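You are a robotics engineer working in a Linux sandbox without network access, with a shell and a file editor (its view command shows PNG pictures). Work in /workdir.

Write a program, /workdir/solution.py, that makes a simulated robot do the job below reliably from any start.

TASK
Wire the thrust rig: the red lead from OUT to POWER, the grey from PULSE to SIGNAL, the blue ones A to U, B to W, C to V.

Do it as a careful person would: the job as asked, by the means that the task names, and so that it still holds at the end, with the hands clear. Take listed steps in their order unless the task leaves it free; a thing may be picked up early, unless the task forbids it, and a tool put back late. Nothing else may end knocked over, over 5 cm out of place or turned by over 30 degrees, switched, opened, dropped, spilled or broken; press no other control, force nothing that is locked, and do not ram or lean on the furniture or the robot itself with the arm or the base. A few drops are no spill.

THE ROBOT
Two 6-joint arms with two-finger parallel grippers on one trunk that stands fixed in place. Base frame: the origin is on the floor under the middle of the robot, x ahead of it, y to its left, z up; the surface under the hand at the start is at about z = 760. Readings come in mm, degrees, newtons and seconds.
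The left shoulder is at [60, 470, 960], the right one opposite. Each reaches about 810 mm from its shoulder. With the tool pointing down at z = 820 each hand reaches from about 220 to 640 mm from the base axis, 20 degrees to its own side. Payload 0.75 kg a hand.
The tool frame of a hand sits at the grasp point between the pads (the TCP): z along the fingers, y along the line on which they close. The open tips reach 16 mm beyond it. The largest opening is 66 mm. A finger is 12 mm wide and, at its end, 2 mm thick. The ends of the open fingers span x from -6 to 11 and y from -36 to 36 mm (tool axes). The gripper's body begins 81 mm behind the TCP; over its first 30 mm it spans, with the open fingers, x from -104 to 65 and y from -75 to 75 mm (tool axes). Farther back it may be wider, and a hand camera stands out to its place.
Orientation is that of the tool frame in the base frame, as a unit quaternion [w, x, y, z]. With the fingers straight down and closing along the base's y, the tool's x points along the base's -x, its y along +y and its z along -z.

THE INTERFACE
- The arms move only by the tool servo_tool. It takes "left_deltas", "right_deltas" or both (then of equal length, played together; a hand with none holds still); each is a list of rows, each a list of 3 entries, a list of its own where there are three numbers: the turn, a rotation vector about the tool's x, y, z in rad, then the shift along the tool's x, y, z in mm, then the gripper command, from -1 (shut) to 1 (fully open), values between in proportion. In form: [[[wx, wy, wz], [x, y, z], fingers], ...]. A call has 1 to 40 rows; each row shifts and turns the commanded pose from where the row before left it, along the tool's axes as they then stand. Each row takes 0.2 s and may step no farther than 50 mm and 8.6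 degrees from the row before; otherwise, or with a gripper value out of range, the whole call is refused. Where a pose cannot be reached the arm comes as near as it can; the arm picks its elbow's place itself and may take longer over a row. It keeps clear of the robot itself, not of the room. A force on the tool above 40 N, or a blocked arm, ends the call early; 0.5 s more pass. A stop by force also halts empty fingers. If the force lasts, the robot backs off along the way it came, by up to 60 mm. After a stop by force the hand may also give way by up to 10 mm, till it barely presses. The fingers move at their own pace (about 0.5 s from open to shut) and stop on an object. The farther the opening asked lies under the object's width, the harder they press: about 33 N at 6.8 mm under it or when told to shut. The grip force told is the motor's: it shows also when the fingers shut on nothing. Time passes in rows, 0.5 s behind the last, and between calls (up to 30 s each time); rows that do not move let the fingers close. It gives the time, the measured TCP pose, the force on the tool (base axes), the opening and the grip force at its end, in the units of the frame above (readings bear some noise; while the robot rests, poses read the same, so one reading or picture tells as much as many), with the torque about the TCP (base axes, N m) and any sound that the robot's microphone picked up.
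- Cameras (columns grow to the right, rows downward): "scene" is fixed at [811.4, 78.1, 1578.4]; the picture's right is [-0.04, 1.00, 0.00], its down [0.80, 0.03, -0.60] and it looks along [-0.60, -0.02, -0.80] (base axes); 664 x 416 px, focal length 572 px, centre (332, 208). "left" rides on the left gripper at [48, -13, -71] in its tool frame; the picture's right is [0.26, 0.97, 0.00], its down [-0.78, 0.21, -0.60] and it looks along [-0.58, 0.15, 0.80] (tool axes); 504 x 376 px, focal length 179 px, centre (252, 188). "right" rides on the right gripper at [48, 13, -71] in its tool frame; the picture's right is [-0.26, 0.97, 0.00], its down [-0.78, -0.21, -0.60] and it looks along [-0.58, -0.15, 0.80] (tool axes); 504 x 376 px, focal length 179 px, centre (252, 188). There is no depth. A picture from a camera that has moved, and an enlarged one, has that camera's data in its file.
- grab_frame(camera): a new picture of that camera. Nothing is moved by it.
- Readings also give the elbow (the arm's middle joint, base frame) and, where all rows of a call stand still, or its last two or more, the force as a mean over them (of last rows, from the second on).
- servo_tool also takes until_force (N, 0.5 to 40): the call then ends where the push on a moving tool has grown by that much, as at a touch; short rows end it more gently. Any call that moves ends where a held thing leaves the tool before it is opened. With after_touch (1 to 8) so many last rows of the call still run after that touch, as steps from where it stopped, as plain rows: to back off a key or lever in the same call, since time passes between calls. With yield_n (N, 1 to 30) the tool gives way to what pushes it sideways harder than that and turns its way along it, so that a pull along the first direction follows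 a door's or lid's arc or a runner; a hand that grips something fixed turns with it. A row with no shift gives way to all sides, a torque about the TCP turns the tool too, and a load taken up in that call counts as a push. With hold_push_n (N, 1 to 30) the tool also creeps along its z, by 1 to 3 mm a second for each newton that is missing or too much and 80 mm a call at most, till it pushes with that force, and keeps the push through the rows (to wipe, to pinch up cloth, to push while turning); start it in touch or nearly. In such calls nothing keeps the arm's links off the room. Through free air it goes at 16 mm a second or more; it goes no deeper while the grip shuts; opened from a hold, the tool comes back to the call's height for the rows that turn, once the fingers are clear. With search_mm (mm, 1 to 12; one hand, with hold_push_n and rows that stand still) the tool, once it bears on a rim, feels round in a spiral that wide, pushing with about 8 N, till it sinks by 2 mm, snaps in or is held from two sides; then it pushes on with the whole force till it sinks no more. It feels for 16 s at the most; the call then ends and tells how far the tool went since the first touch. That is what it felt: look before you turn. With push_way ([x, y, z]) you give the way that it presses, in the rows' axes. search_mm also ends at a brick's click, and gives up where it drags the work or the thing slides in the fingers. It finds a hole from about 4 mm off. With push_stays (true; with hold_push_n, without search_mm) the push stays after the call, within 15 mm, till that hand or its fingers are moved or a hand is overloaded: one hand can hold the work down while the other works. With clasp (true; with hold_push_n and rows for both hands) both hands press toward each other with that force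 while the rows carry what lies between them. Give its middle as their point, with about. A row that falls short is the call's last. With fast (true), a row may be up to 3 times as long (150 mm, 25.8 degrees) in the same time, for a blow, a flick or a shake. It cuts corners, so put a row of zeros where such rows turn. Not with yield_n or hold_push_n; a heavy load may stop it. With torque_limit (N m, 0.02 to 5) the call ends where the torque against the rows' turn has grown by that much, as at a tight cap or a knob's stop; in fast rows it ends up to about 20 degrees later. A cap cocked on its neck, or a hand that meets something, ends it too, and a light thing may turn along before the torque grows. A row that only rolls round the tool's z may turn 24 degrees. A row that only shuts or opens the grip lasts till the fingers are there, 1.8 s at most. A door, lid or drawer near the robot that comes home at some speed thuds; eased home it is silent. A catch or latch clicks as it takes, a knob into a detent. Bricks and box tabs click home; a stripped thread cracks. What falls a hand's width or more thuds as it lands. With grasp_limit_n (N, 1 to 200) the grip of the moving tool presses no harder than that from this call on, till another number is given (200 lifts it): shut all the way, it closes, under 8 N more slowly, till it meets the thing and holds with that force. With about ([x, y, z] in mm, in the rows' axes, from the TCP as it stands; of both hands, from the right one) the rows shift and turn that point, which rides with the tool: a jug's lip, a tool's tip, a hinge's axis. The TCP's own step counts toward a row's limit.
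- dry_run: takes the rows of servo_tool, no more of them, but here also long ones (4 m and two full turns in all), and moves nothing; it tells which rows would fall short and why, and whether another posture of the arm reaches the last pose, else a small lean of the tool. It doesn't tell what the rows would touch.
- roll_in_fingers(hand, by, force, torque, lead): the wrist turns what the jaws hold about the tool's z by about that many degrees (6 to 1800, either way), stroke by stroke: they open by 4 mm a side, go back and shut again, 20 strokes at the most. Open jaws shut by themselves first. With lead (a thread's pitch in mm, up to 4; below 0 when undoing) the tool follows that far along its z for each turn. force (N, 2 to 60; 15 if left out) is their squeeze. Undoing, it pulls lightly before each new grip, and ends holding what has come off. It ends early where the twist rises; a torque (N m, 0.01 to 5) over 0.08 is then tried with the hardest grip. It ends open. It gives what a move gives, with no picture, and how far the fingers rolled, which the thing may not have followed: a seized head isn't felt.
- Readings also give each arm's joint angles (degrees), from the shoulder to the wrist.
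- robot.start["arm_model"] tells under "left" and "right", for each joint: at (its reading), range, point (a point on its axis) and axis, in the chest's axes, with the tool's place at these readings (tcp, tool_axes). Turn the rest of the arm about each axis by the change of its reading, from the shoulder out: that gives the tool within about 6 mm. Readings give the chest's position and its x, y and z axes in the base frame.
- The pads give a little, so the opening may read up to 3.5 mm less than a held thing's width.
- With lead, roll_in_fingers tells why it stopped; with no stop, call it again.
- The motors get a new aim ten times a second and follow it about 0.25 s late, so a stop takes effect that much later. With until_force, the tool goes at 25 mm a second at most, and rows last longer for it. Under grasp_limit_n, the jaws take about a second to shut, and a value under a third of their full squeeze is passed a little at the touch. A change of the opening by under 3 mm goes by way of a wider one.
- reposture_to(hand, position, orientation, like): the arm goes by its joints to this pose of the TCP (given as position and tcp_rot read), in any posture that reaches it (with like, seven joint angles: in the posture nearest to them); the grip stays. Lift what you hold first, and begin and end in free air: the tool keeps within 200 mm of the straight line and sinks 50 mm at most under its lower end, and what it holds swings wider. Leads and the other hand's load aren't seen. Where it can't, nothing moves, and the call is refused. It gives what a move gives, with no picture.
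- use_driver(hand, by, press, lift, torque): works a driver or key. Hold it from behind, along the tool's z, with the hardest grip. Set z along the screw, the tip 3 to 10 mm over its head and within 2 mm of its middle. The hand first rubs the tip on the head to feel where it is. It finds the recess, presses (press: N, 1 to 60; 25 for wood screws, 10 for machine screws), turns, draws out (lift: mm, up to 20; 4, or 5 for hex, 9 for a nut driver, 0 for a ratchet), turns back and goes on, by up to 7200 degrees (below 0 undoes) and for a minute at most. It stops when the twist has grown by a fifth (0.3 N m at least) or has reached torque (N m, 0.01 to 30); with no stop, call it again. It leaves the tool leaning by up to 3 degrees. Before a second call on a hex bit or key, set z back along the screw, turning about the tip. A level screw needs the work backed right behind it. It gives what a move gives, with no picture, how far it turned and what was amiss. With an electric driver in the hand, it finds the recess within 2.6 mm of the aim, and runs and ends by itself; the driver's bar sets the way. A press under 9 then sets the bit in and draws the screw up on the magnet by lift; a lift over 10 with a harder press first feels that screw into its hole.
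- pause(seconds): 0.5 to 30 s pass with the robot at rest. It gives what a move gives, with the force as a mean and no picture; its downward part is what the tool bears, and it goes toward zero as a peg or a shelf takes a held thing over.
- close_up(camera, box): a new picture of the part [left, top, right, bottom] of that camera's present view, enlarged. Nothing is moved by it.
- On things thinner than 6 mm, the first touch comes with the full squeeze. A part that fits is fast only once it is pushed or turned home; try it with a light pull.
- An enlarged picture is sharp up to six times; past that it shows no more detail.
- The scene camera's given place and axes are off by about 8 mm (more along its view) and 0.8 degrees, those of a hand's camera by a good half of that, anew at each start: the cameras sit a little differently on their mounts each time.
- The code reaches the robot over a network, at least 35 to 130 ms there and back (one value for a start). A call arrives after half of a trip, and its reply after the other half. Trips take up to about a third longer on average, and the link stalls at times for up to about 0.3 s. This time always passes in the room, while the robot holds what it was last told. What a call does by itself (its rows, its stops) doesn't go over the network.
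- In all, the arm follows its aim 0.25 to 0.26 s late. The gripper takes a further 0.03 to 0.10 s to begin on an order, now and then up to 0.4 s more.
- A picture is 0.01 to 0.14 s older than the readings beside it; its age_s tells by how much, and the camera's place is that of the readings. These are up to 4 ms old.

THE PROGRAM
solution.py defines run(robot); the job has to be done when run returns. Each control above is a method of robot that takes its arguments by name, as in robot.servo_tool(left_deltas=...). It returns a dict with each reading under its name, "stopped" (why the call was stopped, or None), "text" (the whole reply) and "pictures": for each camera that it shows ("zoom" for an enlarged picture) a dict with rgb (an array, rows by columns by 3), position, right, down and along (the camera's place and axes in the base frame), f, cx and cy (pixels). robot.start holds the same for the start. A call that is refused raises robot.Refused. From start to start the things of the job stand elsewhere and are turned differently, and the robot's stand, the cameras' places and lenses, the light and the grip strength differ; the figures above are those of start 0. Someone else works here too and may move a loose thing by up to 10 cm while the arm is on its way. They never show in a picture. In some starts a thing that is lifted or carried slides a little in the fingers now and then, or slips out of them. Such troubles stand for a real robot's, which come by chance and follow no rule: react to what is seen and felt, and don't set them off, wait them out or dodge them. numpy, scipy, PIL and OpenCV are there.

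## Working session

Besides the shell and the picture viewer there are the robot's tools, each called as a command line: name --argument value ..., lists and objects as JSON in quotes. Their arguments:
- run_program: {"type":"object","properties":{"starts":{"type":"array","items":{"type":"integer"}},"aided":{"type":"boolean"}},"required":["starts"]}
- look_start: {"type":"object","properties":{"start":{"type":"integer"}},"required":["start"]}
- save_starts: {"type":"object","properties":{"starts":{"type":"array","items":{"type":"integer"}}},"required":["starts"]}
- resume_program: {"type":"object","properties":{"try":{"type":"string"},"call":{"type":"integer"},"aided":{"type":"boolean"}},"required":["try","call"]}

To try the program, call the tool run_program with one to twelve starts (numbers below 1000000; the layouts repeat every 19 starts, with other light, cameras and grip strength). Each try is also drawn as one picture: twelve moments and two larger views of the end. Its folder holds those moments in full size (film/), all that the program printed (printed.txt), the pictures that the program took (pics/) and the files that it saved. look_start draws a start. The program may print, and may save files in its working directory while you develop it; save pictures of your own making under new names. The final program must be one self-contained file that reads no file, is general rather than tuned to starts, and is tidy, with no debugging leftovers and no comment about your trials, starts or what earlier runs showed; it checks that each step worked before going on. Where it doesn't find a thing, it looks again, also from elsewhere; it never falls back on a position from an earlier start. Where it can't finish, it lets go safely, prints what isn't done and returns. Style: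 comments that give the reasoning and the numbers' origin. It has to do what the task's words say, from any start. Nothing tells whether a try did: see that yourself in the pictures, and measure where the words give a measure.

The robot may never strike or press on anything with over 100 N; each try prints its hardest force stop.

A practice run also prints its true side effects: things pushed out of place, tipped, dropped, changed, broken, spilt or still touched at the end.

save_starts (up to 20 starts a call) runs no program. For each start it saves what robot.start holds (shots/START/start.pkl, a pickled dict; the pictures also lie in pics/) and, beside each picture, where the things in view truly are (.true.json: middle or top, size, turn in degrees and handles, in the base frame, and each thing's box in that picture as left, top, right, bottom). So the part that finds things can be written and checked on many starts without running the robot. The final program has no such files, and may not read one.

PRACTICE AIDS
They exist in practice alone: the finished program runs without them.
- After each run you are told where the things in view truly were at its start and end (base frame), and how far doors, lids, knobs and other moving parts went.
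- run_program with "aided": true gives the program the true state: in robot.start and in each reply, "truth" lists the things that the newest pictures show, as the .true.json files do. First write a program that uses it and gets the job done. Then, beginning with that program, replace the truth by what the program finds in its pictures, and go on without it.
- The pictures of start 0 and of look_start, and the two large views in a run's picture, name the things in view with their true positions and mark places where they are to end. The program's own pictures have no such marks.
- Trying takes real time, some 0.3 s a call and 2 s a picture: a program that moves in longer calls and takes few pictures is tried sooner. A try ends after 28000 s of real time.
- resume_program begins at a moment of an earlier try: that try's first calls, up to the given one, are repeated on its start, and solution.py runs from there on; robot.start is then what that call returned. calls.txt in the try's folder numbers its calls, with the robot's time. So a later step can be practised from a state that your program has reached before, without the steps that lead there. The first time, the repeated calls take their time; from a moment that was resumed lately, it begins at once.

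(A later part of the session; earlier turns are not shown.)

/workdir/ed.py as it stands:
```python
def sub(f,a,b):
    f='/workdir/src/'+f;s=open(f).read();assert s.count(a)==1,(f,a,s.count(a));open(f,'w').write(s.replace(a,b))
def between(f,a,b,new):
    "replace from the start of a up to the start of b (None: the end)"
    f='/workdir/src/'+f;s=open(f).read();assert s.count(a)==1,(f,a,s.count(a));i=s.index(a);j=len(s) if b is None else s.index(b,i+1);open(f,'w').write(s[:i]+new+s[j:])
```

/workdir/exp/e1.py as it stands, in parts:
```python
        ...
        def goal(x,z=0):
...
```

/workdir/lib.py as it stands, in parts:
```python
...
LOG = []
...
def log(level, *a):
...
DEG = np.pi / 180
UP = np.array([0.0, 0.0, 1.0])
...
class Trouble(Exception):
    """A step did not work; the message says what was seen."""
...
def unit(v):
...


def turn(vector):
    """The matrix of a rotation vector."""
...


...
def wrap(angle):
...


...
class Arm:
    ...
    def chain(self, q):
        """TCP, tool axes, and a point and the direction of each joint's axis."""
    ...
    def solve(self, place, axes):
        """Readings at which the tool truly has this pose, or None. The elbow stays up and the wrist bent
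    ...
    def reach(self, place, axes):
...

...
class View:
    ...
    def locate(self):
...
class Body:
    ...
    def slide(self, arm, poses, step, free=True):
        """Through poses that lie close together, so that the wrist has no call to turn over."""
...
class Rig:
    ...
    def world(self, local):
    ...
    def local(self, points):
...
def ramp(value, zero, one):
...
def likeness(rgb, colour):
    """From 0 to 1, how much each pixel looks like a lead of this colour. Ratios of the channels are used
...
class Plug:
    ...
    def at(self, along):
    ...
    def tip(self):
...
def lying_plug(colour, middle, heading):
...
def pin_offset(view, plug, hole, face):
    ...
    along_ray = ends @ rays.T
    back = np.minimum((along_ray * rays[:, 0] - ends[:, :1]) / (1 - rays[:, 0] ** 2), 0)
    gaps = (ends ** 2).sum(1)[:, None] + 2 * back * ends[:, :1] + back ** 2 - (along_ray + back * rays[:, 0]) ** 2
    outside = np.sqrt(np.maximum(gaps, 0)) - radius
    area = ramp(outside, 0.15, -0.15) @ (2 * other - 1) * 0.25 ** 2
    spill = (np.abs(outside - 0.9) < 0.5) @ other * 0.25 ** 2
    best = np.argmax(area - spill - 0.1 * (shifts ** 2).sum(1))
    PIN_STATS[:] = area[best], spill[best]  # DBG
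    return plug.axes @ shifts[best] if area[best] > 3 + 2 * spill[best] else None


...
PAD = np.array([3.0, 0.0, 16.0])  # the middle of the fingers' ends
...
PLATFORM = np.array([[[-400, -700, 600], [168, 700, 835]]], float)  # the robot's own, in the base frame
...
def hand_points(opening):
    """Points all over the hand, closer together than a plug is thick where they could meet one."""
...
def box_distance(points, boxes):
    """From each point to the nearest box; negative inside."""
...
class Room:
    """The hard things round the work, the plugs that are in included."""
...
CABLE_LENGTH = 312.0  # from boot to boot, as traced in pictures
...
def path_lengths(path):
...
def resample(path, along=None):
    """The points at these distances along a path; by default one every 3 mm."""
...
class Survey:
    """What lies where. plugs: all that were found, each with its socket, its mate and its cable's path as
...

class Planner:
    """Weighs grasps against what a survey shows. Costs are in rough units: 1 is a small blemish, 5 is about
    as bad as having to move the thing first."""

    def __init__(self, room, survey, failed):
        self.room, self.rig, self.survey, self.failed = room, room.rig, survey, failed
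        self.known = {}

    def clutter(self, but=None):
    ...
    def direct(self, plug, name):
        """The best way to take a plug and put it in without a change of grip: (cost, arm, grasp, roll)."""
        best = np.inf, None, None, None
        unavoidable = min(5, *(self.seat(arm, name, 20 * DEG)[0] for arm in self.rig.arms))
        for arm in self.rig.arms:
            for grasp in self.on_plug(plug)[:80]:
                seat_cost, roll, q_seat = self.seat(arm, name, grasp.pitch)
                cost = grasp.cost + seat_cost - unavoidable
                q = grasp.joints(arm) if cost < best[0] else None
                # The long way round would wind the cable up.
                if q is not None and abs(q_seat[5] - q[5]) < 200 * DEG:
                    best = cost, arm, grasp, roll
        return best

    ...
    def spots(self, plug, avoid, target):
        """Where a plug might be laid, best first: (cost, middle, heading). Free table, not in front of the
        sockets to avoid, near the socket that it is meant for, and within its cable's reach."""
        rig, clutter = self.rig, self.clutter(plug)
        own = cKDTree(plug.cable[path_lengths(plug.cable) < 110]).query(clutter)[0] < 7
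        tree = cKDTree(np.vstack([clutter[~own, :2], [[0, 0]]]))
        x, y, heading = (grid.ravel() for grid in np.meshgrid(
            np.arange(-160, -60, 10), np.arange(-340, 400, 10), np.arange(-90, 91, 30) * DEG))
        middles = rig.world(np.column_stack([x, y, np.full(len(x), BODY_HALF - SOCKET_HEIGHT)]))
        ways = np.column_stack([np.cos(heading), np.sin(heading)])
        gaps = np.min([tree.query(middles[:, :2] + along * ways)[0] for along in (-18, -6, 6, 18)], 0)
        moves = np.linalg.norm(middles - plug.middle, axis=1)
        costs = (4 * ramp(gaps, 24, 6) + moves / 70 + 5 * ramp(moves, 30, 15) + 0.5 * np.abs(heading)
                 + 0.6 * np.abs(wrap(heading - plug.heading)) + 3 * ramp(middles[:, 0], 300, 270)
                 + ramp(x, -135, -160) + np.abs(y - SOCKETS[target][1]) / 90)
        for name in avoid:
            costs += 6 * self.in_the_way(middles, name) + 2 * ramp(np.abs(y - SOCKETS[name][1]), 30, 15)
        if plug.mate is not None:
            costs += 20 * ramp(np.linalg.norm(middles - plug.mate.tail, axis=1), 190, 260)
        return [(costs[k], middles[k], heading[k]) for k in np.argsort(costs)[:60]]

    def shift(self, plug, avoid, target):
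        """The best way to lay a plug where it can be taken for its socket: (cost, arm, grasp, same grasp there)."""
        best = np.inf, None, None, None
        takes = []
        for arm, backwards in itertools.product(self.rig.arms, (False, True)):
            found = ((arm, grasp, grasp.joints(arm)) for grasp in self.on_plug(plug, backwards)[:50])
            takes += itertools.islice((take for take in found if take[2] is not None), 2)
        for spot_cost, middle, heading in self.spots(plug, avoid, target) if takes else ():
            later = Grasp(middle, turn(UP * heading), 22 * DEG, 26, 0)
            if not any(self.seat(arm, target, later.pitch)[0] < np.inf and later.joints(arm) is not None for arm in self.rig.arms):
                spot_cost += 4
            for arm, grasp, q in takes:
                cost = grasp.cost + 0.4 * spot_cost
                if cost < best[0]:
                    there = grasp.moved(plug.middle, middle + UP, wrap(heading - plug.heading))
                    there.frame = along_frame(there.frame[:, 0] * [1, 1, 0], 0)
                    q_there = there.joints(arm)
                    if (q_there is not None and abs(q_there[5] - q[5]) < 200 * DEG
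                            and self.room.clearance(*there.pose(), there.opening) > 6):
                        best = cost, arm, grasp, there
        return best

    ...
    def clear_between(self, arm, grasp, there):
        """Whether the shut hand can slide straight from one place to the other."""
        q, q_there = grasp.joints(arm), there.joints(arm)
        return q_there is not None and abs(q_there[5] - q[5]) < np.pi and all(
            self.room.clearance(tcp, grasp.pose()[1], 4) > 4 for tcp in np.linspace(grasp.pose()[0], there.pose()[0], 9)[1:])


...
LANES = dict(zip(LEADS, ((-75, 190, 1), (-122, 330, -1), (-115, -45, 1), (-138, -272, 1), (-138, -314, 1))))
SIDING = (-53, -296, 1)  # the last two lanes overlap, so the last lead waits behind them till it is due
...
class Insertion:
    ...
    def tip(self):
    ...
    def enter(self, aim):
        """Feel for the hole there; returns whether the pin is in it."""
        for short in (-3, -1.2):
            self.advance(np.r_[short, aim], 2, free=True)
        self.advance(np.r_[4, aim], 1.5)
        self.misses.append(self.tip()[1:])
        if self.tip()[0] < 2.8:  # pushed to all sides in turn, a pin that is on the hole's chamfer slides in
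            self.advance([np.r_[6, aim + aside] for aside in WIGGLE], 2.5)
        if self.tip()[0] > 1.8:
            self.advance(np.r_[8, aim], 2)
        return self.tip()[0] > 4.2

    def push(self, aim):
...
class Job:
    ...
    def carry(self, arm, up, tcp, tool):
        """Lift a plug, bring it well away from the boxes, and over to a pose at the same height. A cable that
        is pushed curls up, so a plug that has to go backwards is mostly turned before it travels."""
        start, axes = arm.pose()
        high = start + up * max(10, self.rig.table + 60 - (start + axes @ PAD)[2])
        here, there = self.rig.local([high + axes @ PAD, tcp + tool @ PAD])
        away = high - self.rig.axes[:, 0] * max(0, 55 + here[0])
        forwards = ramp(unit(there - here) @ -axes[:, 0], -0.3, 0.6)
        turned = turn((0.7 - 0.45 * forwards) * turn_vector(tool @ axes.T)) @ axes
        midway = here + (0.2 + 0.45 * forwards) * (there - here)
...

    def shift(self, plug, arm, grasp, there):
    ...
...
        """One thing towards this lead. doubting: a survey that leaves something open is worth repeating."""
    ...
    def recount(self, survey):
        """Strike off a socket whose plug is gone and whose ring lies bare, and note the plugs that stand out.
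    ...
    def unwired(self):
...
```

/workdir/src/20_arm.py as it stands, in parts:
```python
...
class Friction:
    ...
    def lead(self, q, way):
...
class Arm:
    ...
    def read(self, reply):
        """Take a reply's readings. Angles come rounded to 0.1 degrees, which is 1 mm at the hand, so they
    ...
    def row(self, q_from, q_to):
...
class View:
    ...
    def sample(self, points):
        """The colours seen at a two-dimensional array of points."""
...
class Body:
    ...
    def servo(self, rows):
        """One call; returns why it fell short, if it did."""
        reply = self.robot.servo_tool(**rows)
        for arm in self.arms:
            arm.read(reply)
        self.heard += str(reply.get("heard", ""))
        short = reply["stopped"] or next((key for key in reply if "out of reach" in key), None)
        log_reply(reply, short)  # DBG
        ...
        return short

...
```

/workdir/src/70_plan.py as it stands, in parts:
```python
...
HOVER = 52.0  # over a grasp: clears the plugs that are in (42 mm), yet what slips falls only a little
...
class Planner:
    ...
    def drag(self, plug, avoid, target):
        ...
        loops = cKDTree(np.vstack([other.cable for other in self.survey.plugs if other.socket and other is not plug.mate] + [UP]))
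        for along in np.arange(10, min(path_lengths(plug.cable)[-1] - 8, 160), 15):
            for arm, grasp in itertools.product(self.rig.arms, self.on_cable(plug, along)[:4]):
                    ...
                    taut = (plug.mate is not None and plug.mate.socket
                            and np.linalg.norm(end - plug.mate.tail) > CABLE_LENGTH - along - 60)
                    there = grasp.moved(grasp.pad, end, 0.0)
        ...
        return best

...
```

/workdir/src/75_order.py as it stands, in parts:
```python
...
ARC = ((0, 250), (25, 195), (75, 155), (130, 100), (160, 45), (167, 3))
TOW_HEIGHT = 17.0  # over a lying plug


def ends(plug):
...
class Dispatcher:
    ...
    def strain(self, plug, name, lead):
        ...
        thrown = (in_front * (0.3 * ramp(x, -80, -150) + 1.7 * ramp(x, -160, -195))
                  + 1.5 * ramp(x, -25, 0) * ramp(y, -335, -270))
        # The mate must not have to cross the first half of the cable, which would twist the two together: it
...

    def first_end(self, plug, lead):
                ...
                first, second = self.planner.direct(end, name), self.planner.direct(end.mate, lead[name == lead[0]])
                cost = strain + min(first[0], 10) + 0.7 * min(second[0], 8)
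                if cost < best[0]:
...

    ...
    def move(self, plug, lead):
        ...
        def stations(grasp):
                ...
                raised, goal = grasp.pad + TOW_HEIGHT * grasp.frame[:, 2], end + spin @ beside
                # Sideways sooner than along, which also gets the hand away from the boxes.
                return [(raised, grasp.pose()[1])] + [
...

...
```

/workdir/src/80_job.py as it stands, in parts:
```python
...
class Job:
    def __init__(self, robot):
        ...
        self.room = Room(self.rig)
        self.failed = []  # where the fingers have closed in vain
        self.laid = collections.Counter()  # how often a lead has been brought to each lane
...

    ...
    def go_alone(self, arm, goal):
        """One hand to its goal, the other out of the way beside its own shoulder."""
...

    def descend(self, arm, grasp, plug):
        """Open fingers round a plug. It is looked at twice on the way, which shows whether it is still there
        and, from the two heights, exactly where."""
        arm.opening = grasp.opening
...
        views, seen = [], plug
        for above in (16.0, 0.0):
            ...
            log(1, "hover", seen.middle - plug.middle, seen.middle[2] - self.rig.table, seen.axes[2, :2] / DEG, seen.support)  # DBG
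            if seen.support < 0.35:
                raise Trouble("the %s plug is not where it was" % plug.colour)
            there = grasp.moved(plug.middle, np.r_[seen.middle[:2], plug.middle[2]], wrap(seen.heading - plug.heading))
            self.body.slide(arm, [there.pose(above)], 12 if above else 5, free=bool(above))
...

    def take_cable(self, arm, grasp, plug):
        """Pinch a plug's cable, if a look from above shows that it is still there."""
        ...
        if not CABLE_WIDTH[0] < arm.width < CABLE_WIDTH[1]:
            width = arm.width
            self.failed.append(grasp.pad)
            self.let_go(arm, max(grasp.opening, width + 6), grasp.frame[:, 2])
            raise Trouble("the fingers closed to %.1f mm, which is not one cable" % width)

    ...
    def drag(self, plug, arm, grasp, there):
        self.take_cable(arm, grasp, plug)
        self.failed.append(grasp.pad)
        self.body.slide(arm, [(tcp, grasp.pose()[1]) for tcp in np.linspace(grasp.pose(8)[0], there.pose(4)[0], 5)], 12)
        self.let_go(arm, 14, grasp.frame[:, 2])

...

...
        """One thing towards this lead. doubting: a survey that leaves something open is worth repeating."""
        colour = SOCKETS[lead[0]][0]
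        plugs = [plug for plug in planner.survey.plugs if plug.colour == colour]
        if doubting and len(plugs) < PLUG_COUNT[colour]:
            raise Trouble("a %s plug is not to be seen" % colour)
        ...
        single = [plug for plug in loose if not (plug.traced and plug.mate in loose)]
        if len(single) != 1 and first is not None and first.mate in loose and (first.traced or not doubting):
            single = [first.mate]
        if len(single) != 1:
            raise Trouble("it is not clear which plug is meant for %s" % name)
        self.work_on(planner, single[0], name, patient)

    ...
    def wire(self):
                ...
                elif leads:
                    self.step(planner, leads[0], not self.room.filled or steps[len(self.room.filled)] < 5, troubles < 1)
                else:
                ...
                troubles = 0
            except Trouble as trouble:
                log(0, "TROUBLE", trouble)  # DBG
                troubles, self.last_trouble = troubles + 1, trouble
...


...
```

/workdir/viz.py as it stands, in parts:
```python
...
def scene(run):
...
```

View /workdir/v/m.png

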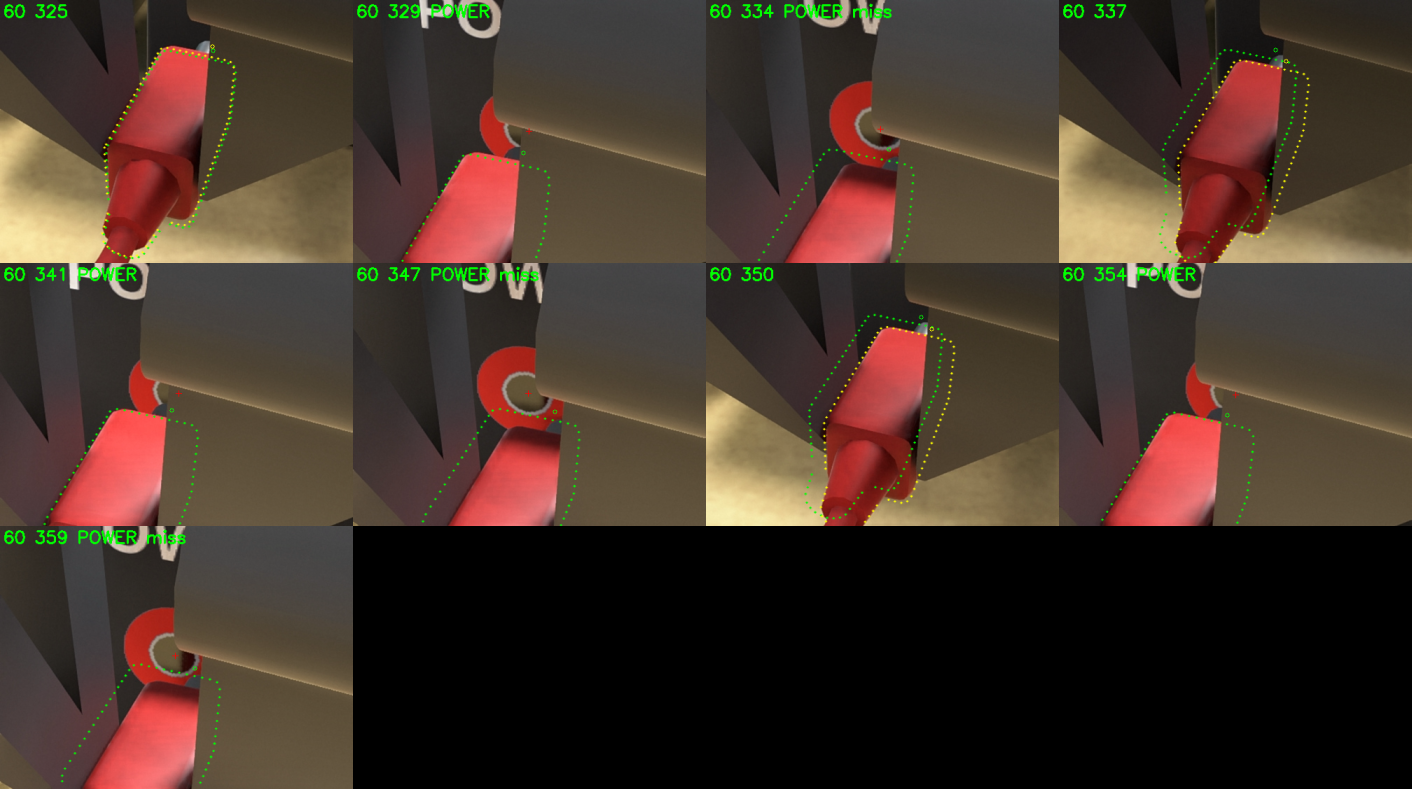

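```bash
cd /workdir && cat > /tmp/e.py <<'E'
import sys,re;sys.path.insert(0,'/workdir')
from ed import *
sub('78_insert.py',"        return self.tip()[0] > 4.2\n","        return self.tip()[0] > 3.0\n")
sub('40_plug.py',"    return plug.axes @ shifts[best] if area[best] > 3 + 2 * spill[best] else None","    likely = np.all(np.abs(shifts[best]) < [1, 1.7, 2.7])  # the pads centre a plug; what is farther off is a finger\n    return plug.axes @ shifts[best] if likely and area[best] > 3 + 2 * spill[best] else None")
f='70_plan.py'
sub(f,"class Planner:",'''def unwound(plug):
    """A plug's heading, counted so that turning it back to 0 leads it away from its cable, not into a loop."""
    outwards = np.sign((plug.middle - plug.cable.mean(0))[1]) * np.pi / 4
    return outwards + wrap(plug.heading - outwards)


def turns_by(arm, q_from, q_to, yaw):
    """Whether the hand turns by about that much between two postures, and not the other way round."""
    return abs(arm.sign * (q_to - q_from) @ [-1, 0, 0, 0, 0, 1] - yaw) < np.pi


class Planner:''')
sub(f,"""                # The long way round would wind the cable up.
                if q is not None and abs(q_seat[5] - q[5]) < 200 * DEG:""","""                if q is not None and turns_by(arm, q, q_seat, -unwound(plug)):""")
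sub(f,"np.abs(wrap(heading - plug.heading))","np.abs(heading - unwound(plug))")
sub(f,"middle + UP, wrap(heading - plug.heading))","middle + UP, heading - plug.heading)")
sub(f,"q_there is not None and abs(q_there[5] - q[5]) < 200 * DEG","q_there is not None and turns_by(arm, q, q_there, heading - unwound(plug))")
sub(f,"q_there is not None and abs(q_there[5] - q[5]) < np.pi and all(","q_there is not None and turns_by(arm, q, q_there, 0) and all(")
f='80_job.py'
between(f,"        turned = turn((0.7","    def shift(",'''        turned = arm.pose(arm.q + (0.7 - 0.45 * forwards) * (arm.reach(tcp, tool) - arm.q))[1]
        midway = here + (0.2 + 0.45 * forwards) * (there - here)
        midway[0] = min(midway[0], 0.85 * here[0], there[0])
        poses, last = [(start + up * 10, axes), (high, axes)], arm.q
        for pose in (away, axes), (self.rig.world(midway) - turned @ PAD, turned):
            q = arm.solve(*pose)
            if q is not None and abs(q[5] - last[5]) < np.pi:  # else it lies past the end of the wrist's range
                poses, last = poses + [pose], q
        self.body.slide(arm, poses + [(tcp, tool)], 18)

''')
E
python3 /tmp/e.py; python3 build.py dbg; cat > wo.py <<'E'
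"""wo.py run call... : what Job.step would do after these surveys (L=n: laid count)"""
import sys
from viz import *
import lib
for a in sys.argv[1:]:
    if 'start' in a:K,arms,rig=scene('runs/'+a);run=a;continue
    s=[s for s in K['survey'] if s['call']<=int(a)][-1]
    for v in s['views']:v.locate()
    j=Job.__new__(Job);j.rig=rig;j.arms=rig.arms;j.room=Room(rig);j.room.filled=set(s['filled']);j.failed=[];j.pushed=collections.Counter();j.setbacks=collections.Counter();j.laid=collections.Counter({l:int(os.environ.get('L',1)) for l in list(LANES.values())[:4]+[SIDING]})
    for n in('plug_in','shift','drag','move_lead','push_home'):
        setattr(j,n,lambda p,*r,n=n:print(run,a,n,rig.local(p.middle)[:2].round(),round(p.heading/DEG),*[x.side if isinstance(x,Arm) else (rig.local(x.pad)[:2].round(),round(np.arctan2(x.frame[1,0],x.frame[0,0])/DEG),round(float(x.cost),1)) if isinstance(x,Grasp) else x if isinstance(x,str) else '' for x in r]))
    LOG.clear();P=Planner(j.room,Survey(rig,s['views'],j.room.filled),[]);j.recount(P.survey)
    try:j.step(P,j.unwired()[0],True,False)
    except Trouble as t:print(t)
    print('  ',*[l[1][6:] for l in LOG])
E
python3 wo.py 021_start51 263 021_start52 227 265 301; L=2 python3 wo.py 021_start51 263 021_start52 337;  python3 nv.py hover 021_start56 889 1000; grep -A3 "\[79[1-4] " runs/021_start51/log.txt | cut -c1-420 | head -8
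```

```text
021_start51 263 move_lead [-144.  142.] 151 right (array([-106.,   19.]), 37, 0.0) 
    DUE OUT(-143,142) 0.01  TOW OUT [-106.2    19.45] cost 0.00 right pitch 0
021_start52 227 shift [ 17. 328.] 113 left (array([ 15., 331.]), -67, 8.3) (array([-70., 223.]), -90, 8.3)
    DUE OUT(-20,312) 22.00  first end 22.10  HARD POWER [ 16.82 327.77 -28.23] inf 10.12 inf [ 15.33 330.94 -27.51] [-70.14 223.49 -26.79]
021_start52 265 plug_in [-57. 267.] 96 POWER left (array([-56., 267.]), 96, 0.0) 
    first end 5.46
021_start52 301 move_lead [-89. 151.] 135 left (array([-98.,  74.]), -134, 0.8) 
    DUE OUT(-89,151) 2.90  TOW OUT [-98.31  73.83] cost 0.84 left pitch 14
021_start51 263 plug_in [-71. 174.] 122 POWER right (array([-71., 174.]), 122, 1.2) 
    first end 8.69
021_start52 337 shift [-84. 111.] 160 left (array([-83., 110.]), -20, 0.5) (array([-90., 140.]), -90, 0.5)
    first end 16.37  HARD OUT [-83.59 110.6  -28.5 ] inf 1.75 4.55 [-83.12 110.43 -30.5 ] [-90.  139.5 -29.5] [-53.54 101.45 -33.59] [-112.41  162.23  -31.  ]
0 [791 1062s] cable width 1.80
2 [792 1066s] moved 265 [ 4.2   0.49 -1.64] [ 0.27  1.15 -0.93  0.28  0.07 -0.83] [-1 -1  1  0 -1  1]
1 [793 1067s] REPLY None {'right hand out of reach, approached as far as the arm can': "row 1 (row 1: the arm would meet the robot's body; short by 8.0 mm and 2.0 degrees)"}
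0 [794 1068s] TROUBLE a move ended early: right hand out of reach, approached as far as the arm can
2 [797 1072s] moved 132 [ 2.27 -0.05 10.85] [ 0.59 -3.88  0.58 -0.73  0.21  1.47] [ 0 -1 -1  1  1  0]
2 [798 1076s] moved 506 [ 0.41  0.34 -0.14] [-0.08 -0.05  0.11  0.04 -0.15  0.33] [ 1  1 -1  1  1  1]
2 [798 1076s] moved 556 [-0.77  2.17 -1.53] [ 0.5   0.81 -0.77 -0.3   0.91  1.2 ] [ 1  1 -1  1  1  1]
```

View /workdir/v/m.png

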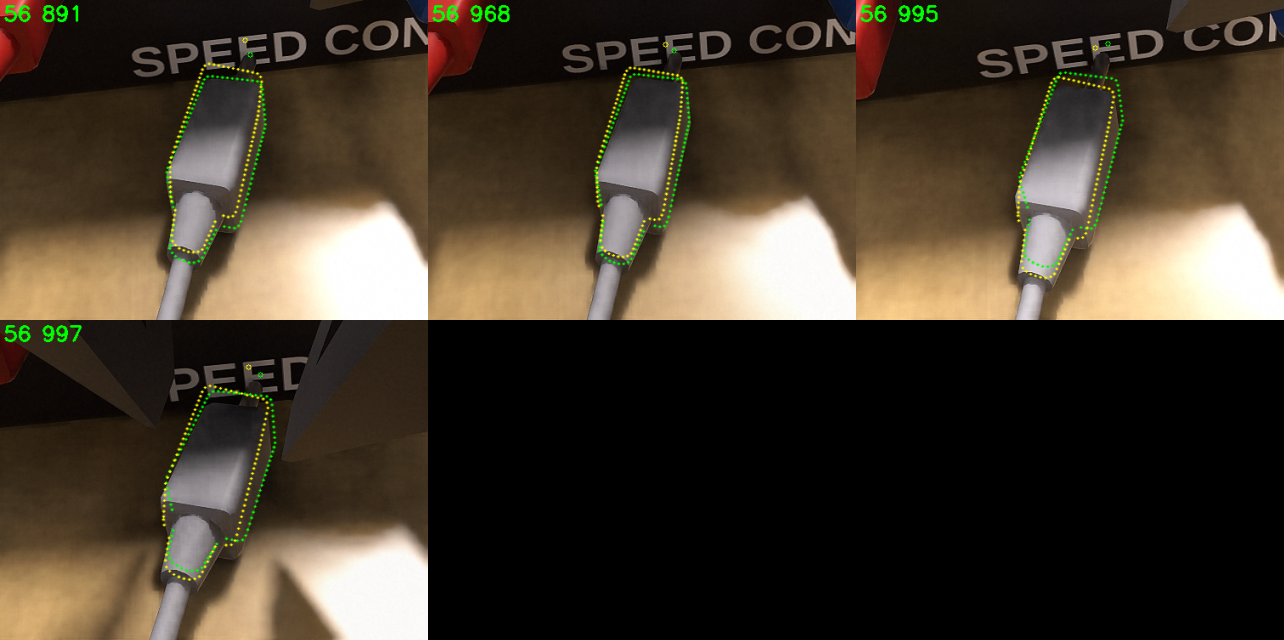

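```bash
cd /workdir && cat > /tmp/t.py <<'E'
import sys;sys.path.insert(0,'/workdir')
from viz import *
import re
for s in (50,51,53,57):
    K,arms,rig=scene('runs/021_start%d'%s);a=arms['right']
    c=[int(re.search(r'\[(\d+)',l).group(1)) for l in open('runs/021_start%d/log.txt'%s) if 'TOW C' in l][-1]
    for r in K['raw']:
        if r['call']==c+8:
            q=r['right'][:6];tcp,tool=a.pose(q);P=hand_points(2)@tool.T+tcp;d=box_distance(P,PLATFORM);t2,o2=a.chain(q)[:2]
            print(s,q/DEG,tcp,'yaw',np.arctan2(-tool[0,1],tool[1,1])/DEG,d.min(),hand_points(2)[d.argmin()],P[d.argmin()],box_distance(hand_points(2)@o2.T+t2,PLATFORM).min())
E
python3 /tmp/t.py;  C=4 python3 sv.py y=10,-490 021_start49 708 744 797 021_start52 863 899 950 021_start58 682 735 021_start60 750 786 837 900
```

```text
50 [-27.13   6.98 148.32   0.48  28.52  18.26] [ 257.34 -568.63  777.92] yaw -42.25146714610342 24.3858701559285 [ 30. -75. -73.] [ 185.5  -603.36  851.99] 20.828246740060088
51 [ -12.59    1.44  156.52   -1.86   22.67 -109.48] [ 232.12 -511.27  781.25] yaw 104.87166039233288 19.596326083983712 [-38.    56.25 -73.  ] [ 168.86 -487.62  854.58] 19.35465189954516
53 [-15.57   3.46 154.18  -1.38  23.12  27.83] [ 242.69 -522.79  778.03] yaw -37.69656969373937 14.034079179777171 [ 66. -26. -68.] [ 175.64 -501.95  846.77] 15.043014669802762
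57 [ 12.71   5.11 152.85   0.4   24.52  59.99] [ 253.08 -424.54  774.95] yaw -44.028624257511275 18.57803482868721 [ 30. -75. -73.] [ 180.01 -456.26  849.17] 17.805259248814902
```

View /workdir/v/m.png

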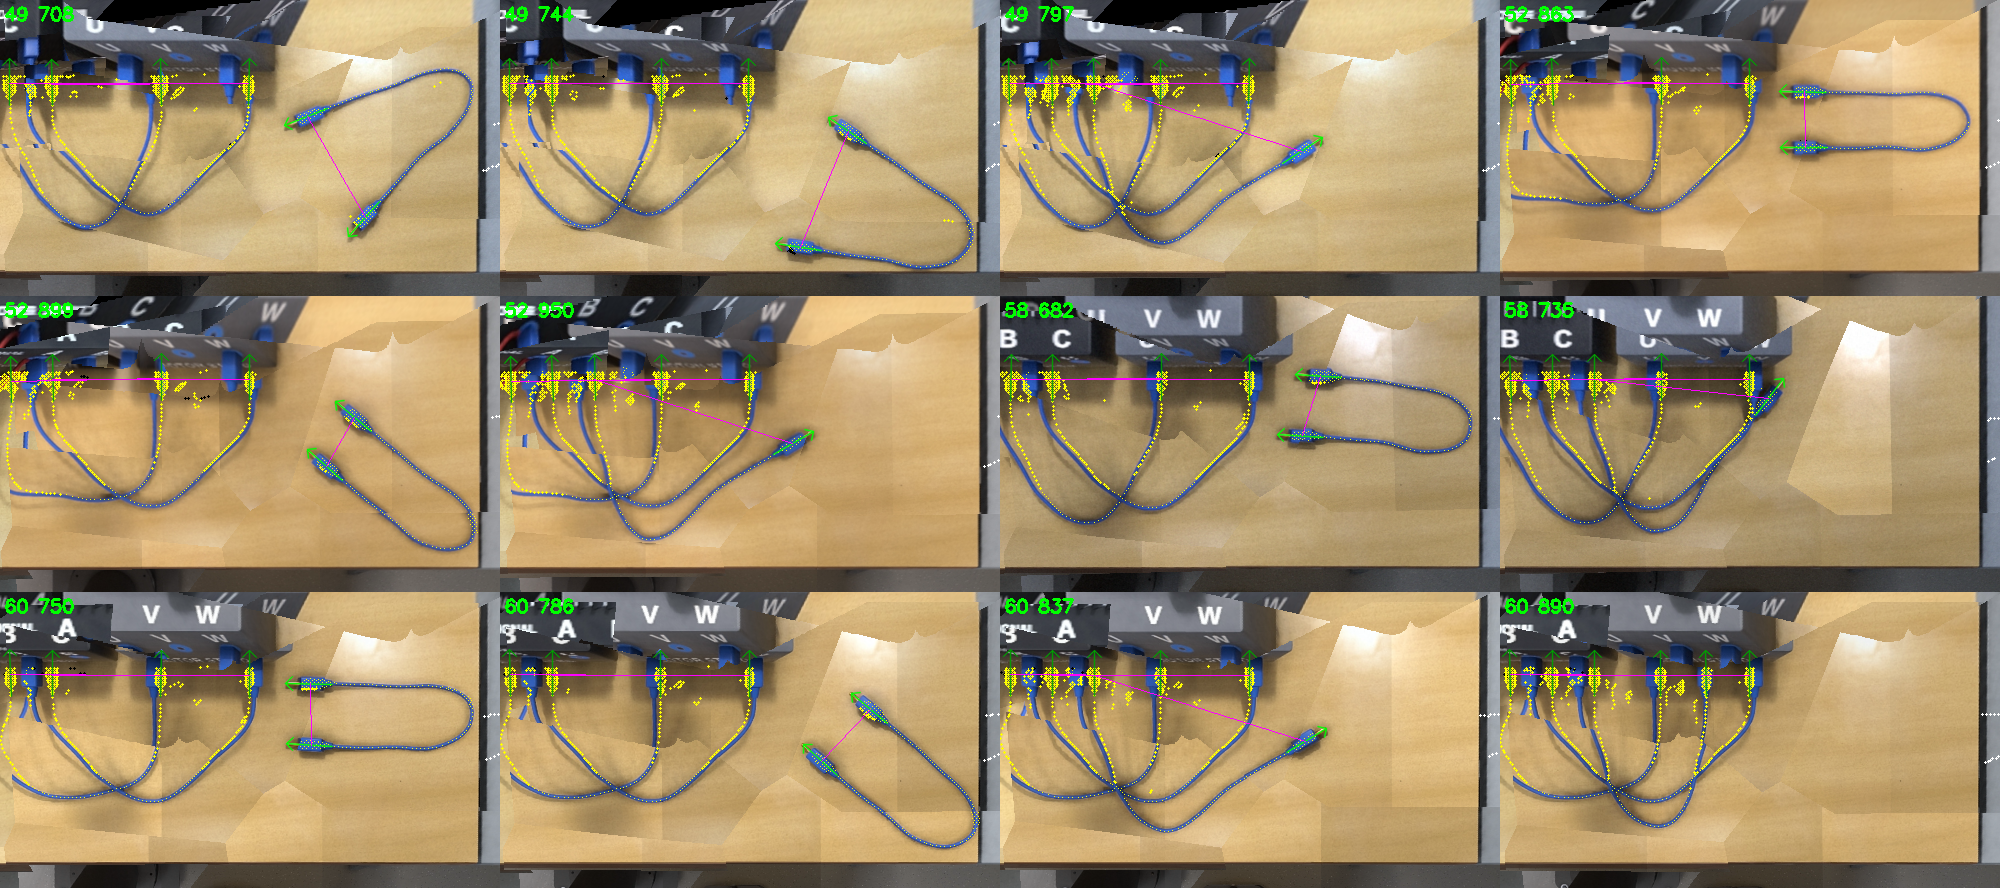

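```bash
cd /workdir && cat > /tmp/e.py <<'E'
import sys,re;sys.path.insert(0,'/workdir')
from ed import *
f='75_order.py'
sub(f,"ramp(y, -335, -270)","ramp(y, -345, -305)")
sub(f,"min(first[0], 10)","min(first[0], 6)")
sub(f,"                # Sideways sooner","                goal[0] = max(goal[0], NEAREST)\n                # Sideways sooner")
sub(f,"TOW_HEIGHT = 17.0  # over a lying plug\n","TOW_HEIGHT = 17.0  # over a lying plug\nNEAREST = 255.0  # x at which a hand on the table still clears the robot's shoulder\n")
f='80_job.py'
sub(f,'''            if seen.support < 0.35:
                raise Trouble("the %s plug is not where it was" % plug.colour)
''','''            if seen.support < 0.35:  # gone, or in shade too deep for an outline
                if likeness(views[-1].sample([plug.at(np.arange(-30.0, -2))]), plug.colour).mean() < 0.4:
                    raise Trouble("the %s plug is not where it was" % plug.colour)
                seen = plug
''')
sub(f,'''            width = arm.width
            self.failed.append(grasp.pad)
''','''            width = arm.width
''')
sub(f,'''  # DBG
            self.failed.append(grasp.pad)
''','''  # DBG
''')
sub(f,'''        self.take_cable(arm, grasp, plug)
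        self.failed.append(grasp.pad)
''','''        self.take_cable(arm, grasp, plug)
''')
s=open('src/'+f).read()
a='''        arm.opening = grasp.opening
        self.go_alone(arm, arm.reach(*grasp.pose(HOVER)))
'''
assert s.count(a)==2
s=s.replace(a,"        self.hover(arm, grasp)\n").replace("    def descend(","    def hover(self, arm, grasp):\n        self.tried.append(grasp.pad)\n"+a+"\n    def descend(")
s=s.replace("self.failed = []  # where the fingers have closed in vain","self.tried = []  # where the fingers have been since the last success").replace("self.failed","self.tried")
open('src/'+f,'w').write(s)
s=open('src/70_plan.py').read().replace("failed","tried");open('src/70_plan.py','w').write(s)
sub(f,'''        if len(single) != 1:
            raise Trouble("it is not clear''','''        if not single and first is not None and troubles > 1:
            return self.fetch_end(planner, first, name)
        if len(single) != 1:
            raise Trouble("it is not clear''')
sub(f,"    def step(self, planner, lead, patient, doubting):",'''    def fetch_end(self, planner, first, name):
        """A lead's second plug is out of sight, so pull at its cable from where that was last seen."""
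        cable = first.cable[::-1]
        way = unit(cable[0] - resample(cable, 12.0))
        plug = lying_plug(first.colour, cable[0] + 20 * way, np.arctan2(way[1], way[0]))
        plug.cable, plug.mate = cable, first
        cost, *way = planner.drag(plug, self.room.filled, name)
        log(0, "FETCH", name, self.rig.local(plug.middle), cost)  # DBG
        if cost == np.inf:
            raise Trouble("the plug for %s is not to be seen" % name)
        self.drag(plug, *way)

    def step(self, planner, lead, patient, troubles):''')
sub(f,'"""One thing towards this lead. doubting: a survey that leaves something open is worth repeating."""','"""One thing towards this lead, after so many troubles in a row. A survey that leaves something open\n        is first repeated."""')
sub(f,"if doubting and len(plugs)","if not troubles and len(plugs)")
sub(f,"(first.traced or not doubting)","(first.traced or troubles)")
sub(f,"< 5, troubles < 1)","< 5, troubles)")
sub(f,"            except Trouble as trouble:\n                log(0, \"TROUBLE\", trouble)  # DBG","            except (Trouble, ValueError, IndexError) as trouble:  # the latter two: a fit that found no data\n                log(0, \"TROUBLE\", trouble if isinstance(trouble, Trouble) else \"EXC \" + __import__(\"traceback\").format_exc())  # DBG")
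sub('70_plan.py',"> CABLE_LENGTH - along - 60)","> length - along - 60)")
sub('70_plan.py',"        for along in np.arange(10, min(path_lengths(plug.cable)[-1] - 8, 160), 15):","        seen = path_lengths(plug.cable)[-1]\n        length = seen if plug.traced else CABLE_LENGTH\n        for along in np.arange(10, min(seen - 8, 160), 15):")
sub(f,"        plug.cable, plug.mate = cable, first\n","        plug.cable, plug.mate, plug.traced = cable, first, True\n")
sub('20_arm.py',"        reply = self.robot.servo_tool(**rows)\n","        try:\n            reply = self.robot.servo_tool(**rows)\n        except self.robot.Refused as refusal:\n            return \"refused, %s\" % refusal\n")
E
python3 /tmp/e.py; sed -i 's/j.failed/j.tried/' wo.py; python3 build.py dbg; sed -i 's/True,False)/True,int(os.environ.get("T",1)))/' wo.py; T=2 python3 wo.py 021_start56 916 941 1022 021_start51 263 021_start58 682; ls runs | grep 017 | head -3; python3 lg.py n017_start28 n017_start31 n017_start33 | cut -c1-2000 | grep -o "[0-9]*:C(.*" | cut -c1-300
```

```text
021_start56 916 drag [-31.  48.] -18 left (array([-73.,  63.]), 158, 0.8) (array([-156.,   37.]), 158, 0.8)
    FETCH SIGNAL [-31.13  48.04 -27.67] 3.44
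021_start56 941 drag [-64.  58.] -22 left (array([-105.,   75.]), 160, 0.0) (array([-154.,   29.]), 160, 0.0)
    FETCH SIGNAL [-63.6   58.27 -33.91] 2.67
the plug for SIGNAL is not to be seen
    FETCH SIGNAL [-121.34   78.36  -33.75] inf
021_start51 263 shift [-144.  142.] 151 left (array([-143.,  142.]), -29, 0.5) (array([-110.,  180.]), -90, 0.5)
    first end 7.21  HARD OUT [-143.61  142.46  -28.5 ] inf 1.65 2.93 [-143.17  142.21  -30.5 ] [-110.   179.5  -29.5] [-116.75  126.61  -35.5 ] [-92.95 199.05 -31.  ]
021_start58 682 move_lead [ -10. -310.] 84 right (array([ -66., -459.]), -19, 0.0) 
    DUE C(-9,-309) 0.02  TOW C [ -65.81 -459.39] cost 0.00 right pitch 0
017_start27
017_start28
017_start29Traceback (most recent call last):
  File "/workdir/lg.py", line 5, in <module>
    for l in open(d+'/log.txt'):
             ~~~~^^^^^^^^^^^^^^
FileNotFoundError: [Errno 2] No such file or directory: 'runs/n017_start28/log.txt'
```

```bash
cd /workdir && python3 -c "
from ed import *
sub('70_plan.py','> length - along - 60)','> 0.8 * (length - along))')"; python3 build.py dbg; python3 lg.py '015*' 017_start28 017_start31 017_start33 | grep -o "^[0-9_a-z]*\|.\{50\}unclear[^>]*>" | cut -c1-200 | head -30
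```

```text
015_start19
352:PULSE(-87,324)+ <396 a grey plug unseen> <421 unclear SIGNAL>
015_start20
62:PULSE(-125,347)+ <506 a grey plug unseen> <531 unclear SIGNAL>
015_start21
PULSE(-87,321)+try2 <379 a grey plug unseen> <404 unclear SIGNAL>
015_start22
475:PULSE(-86,323)+ <519 a grey plug unseen> <544 unclear SIGNAL>
015_start23
015_start24
351:PULSE(-95,316)+ <396 a grey plug unseen> <421 unclear SIGNAL>
015_start25
15:PULSE(-107,324)+ <360 a grey plug unseen> <385 unclear SIGNAL>
5)c2 <414 the grey plug is not where it was> <434 unclear SIGNAL>
015_start26
ULSE(-101,316)+try2 <414 a grey plug unseen> <439 unclear SIGNAL>
017_start28
017_start31
26:C(-98,-303)+try1 <880 a blue plug unseen> <905 unclear V>
8)c3 <932 the blue plug is not where it was> <952 unclear V>
017_start33
```

```bash
cd /workdir && T=2 python3 wo.py 015_start19 421 015_start20 531 015_start21 404 015_start24 421 017_start31 905 952; python3 sv.py y=400,-90 015_start19 421 015_start20 531 015_start21 404 015_start24 421
```

```text
the plug for SIGNAL is not to be seen
    FETCH SIGNAL [-217.14  166.95  -48.52] inf
015_start20 531 drag [-214.  147.] -172 left (array([-194.,  150.]), -173, 0.0) (array([-111.,  114.]), -173, 0.0)
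    FETCH SIGNAL [-213.83  147.19  -50.55] 3.49
015_start21 404 drag [-207.  159.] -171 left (array([-181.,  163.]), -174, 0.0) (array([-111.,  110.]), -174, 0.0)
    FETCH SIGNAL [-206.68  158.72  -36.14] 3.48
the plug for SIGNAL is not to be seen
    FETCH SIGNAL [-219.94  164.15  -46.33] inf
017_start31 905 drag [ -29. -245.] -19 right (array([ -80., -217.]), 134, 19.3) (array([-174., -195.]), 134, 19.3)
    FETCH V [ -29.38 -245.14    3.24] 25.89
017_start31 952 drag [  -6. -239.] -1 right (array([ -64., -231.]), 146, 19.5) (array([-176., -199.]), 146, 19.5)
    FETCH V [  -5.97 -239.45    3.1 ] 26.05
```

View /workdir/v/m.png

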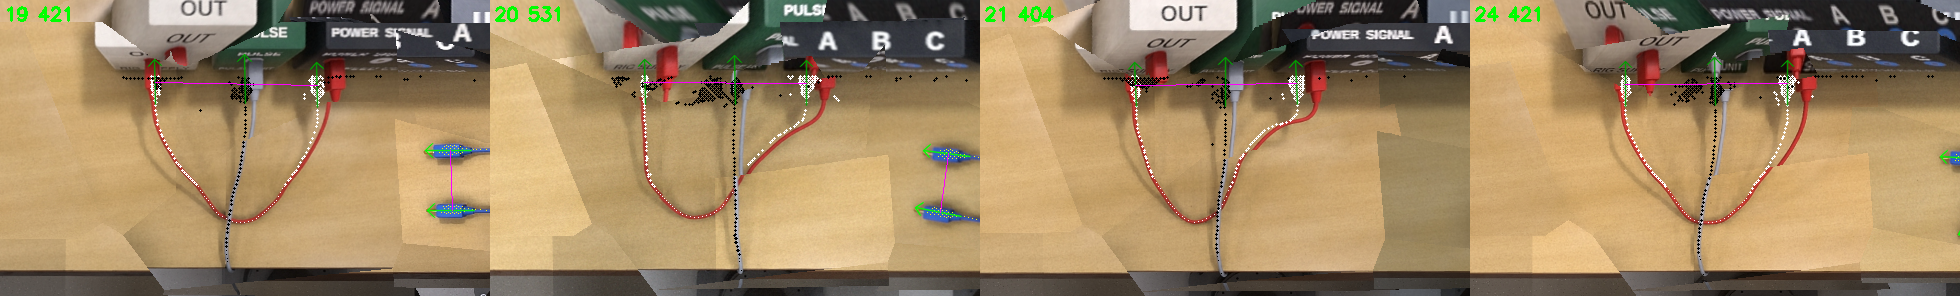

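```bash
cd /workdir && python3 -c "
from ed import *
sub('80_job.py','''        if cost == np.inf:
            raise Trouble(\"the plug for %s is not to be seen\"''','''        if cost > 12:
            raise Trouble(\"the plug for %s is not to be seen\"''')"; python3 build.py dbg; cat > chk.py <<'E'
import ast,builtins,symtable,re
src=open('/workdir/solution.py').read();t=ast.parse(src)
top=symtable.symtable(src,'s','exec');g={s.get_name() for s in top.get_symbols() if s.is_assigned() or s.is_imported() or s.is_namespace()}
def walk(tb):
    for s in tb.get_symbols():
        if s.is_global() and s.is_referenced() and s.get_name() not in g and not hasattr(builtins,s.get_name()):print('undefined',s.get_name(),tb.get_name())
    for c in tb.get_children():walk(c)
walk(top)
for c in [n for n in t.body if isinstance(n,ast.ClassDef)]:
    have={n.name for n in c.body if isinstance(n,ast.FunctionDef)}|{n.attr for n in ast.walk(c) if isinstance(n,ast.Attribute) and isinstance(n.ctx,ast.Store)}|{'SPREAD','GUESS'}
    use={n.attr for n in ast.walk(c) if isinstance(n,ast.Attribute) and isinstance(n.value,ast.Name) and n.value.id=='self'}
    if use-have:print(c.name,use-have)
names=g|{n.name for n in ast.walk(t) if isinstance(n,ast.FunctionDef)}
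print('unused',[n for n in names if len(re.findall(r'\b'+re.escape(n)+r'\b',src))<2])
for f in ast.walk(t):
    if isinstance(f,ast.FunctionDef):
        N=[n for n in ast.walk(f) if isinstance(n,ast.Name)]
        u=({n.id for n in N if isinstance(n.ctx,ast.Store)}|{a.arg for a in f.args.args})-{n.id for n in N if isinstance(n.ctx,ast.Load)}-{'_','self'}
        if u:print('unused local',f.name,u)
print('lines',src.count('\n'),'longest',max(map(len,src.splitlines())))
E
python3 chk.py; cp -r src bak/src_022
```

```text
unused ['os', '__getattr__']
lines 2217 longest 320
```

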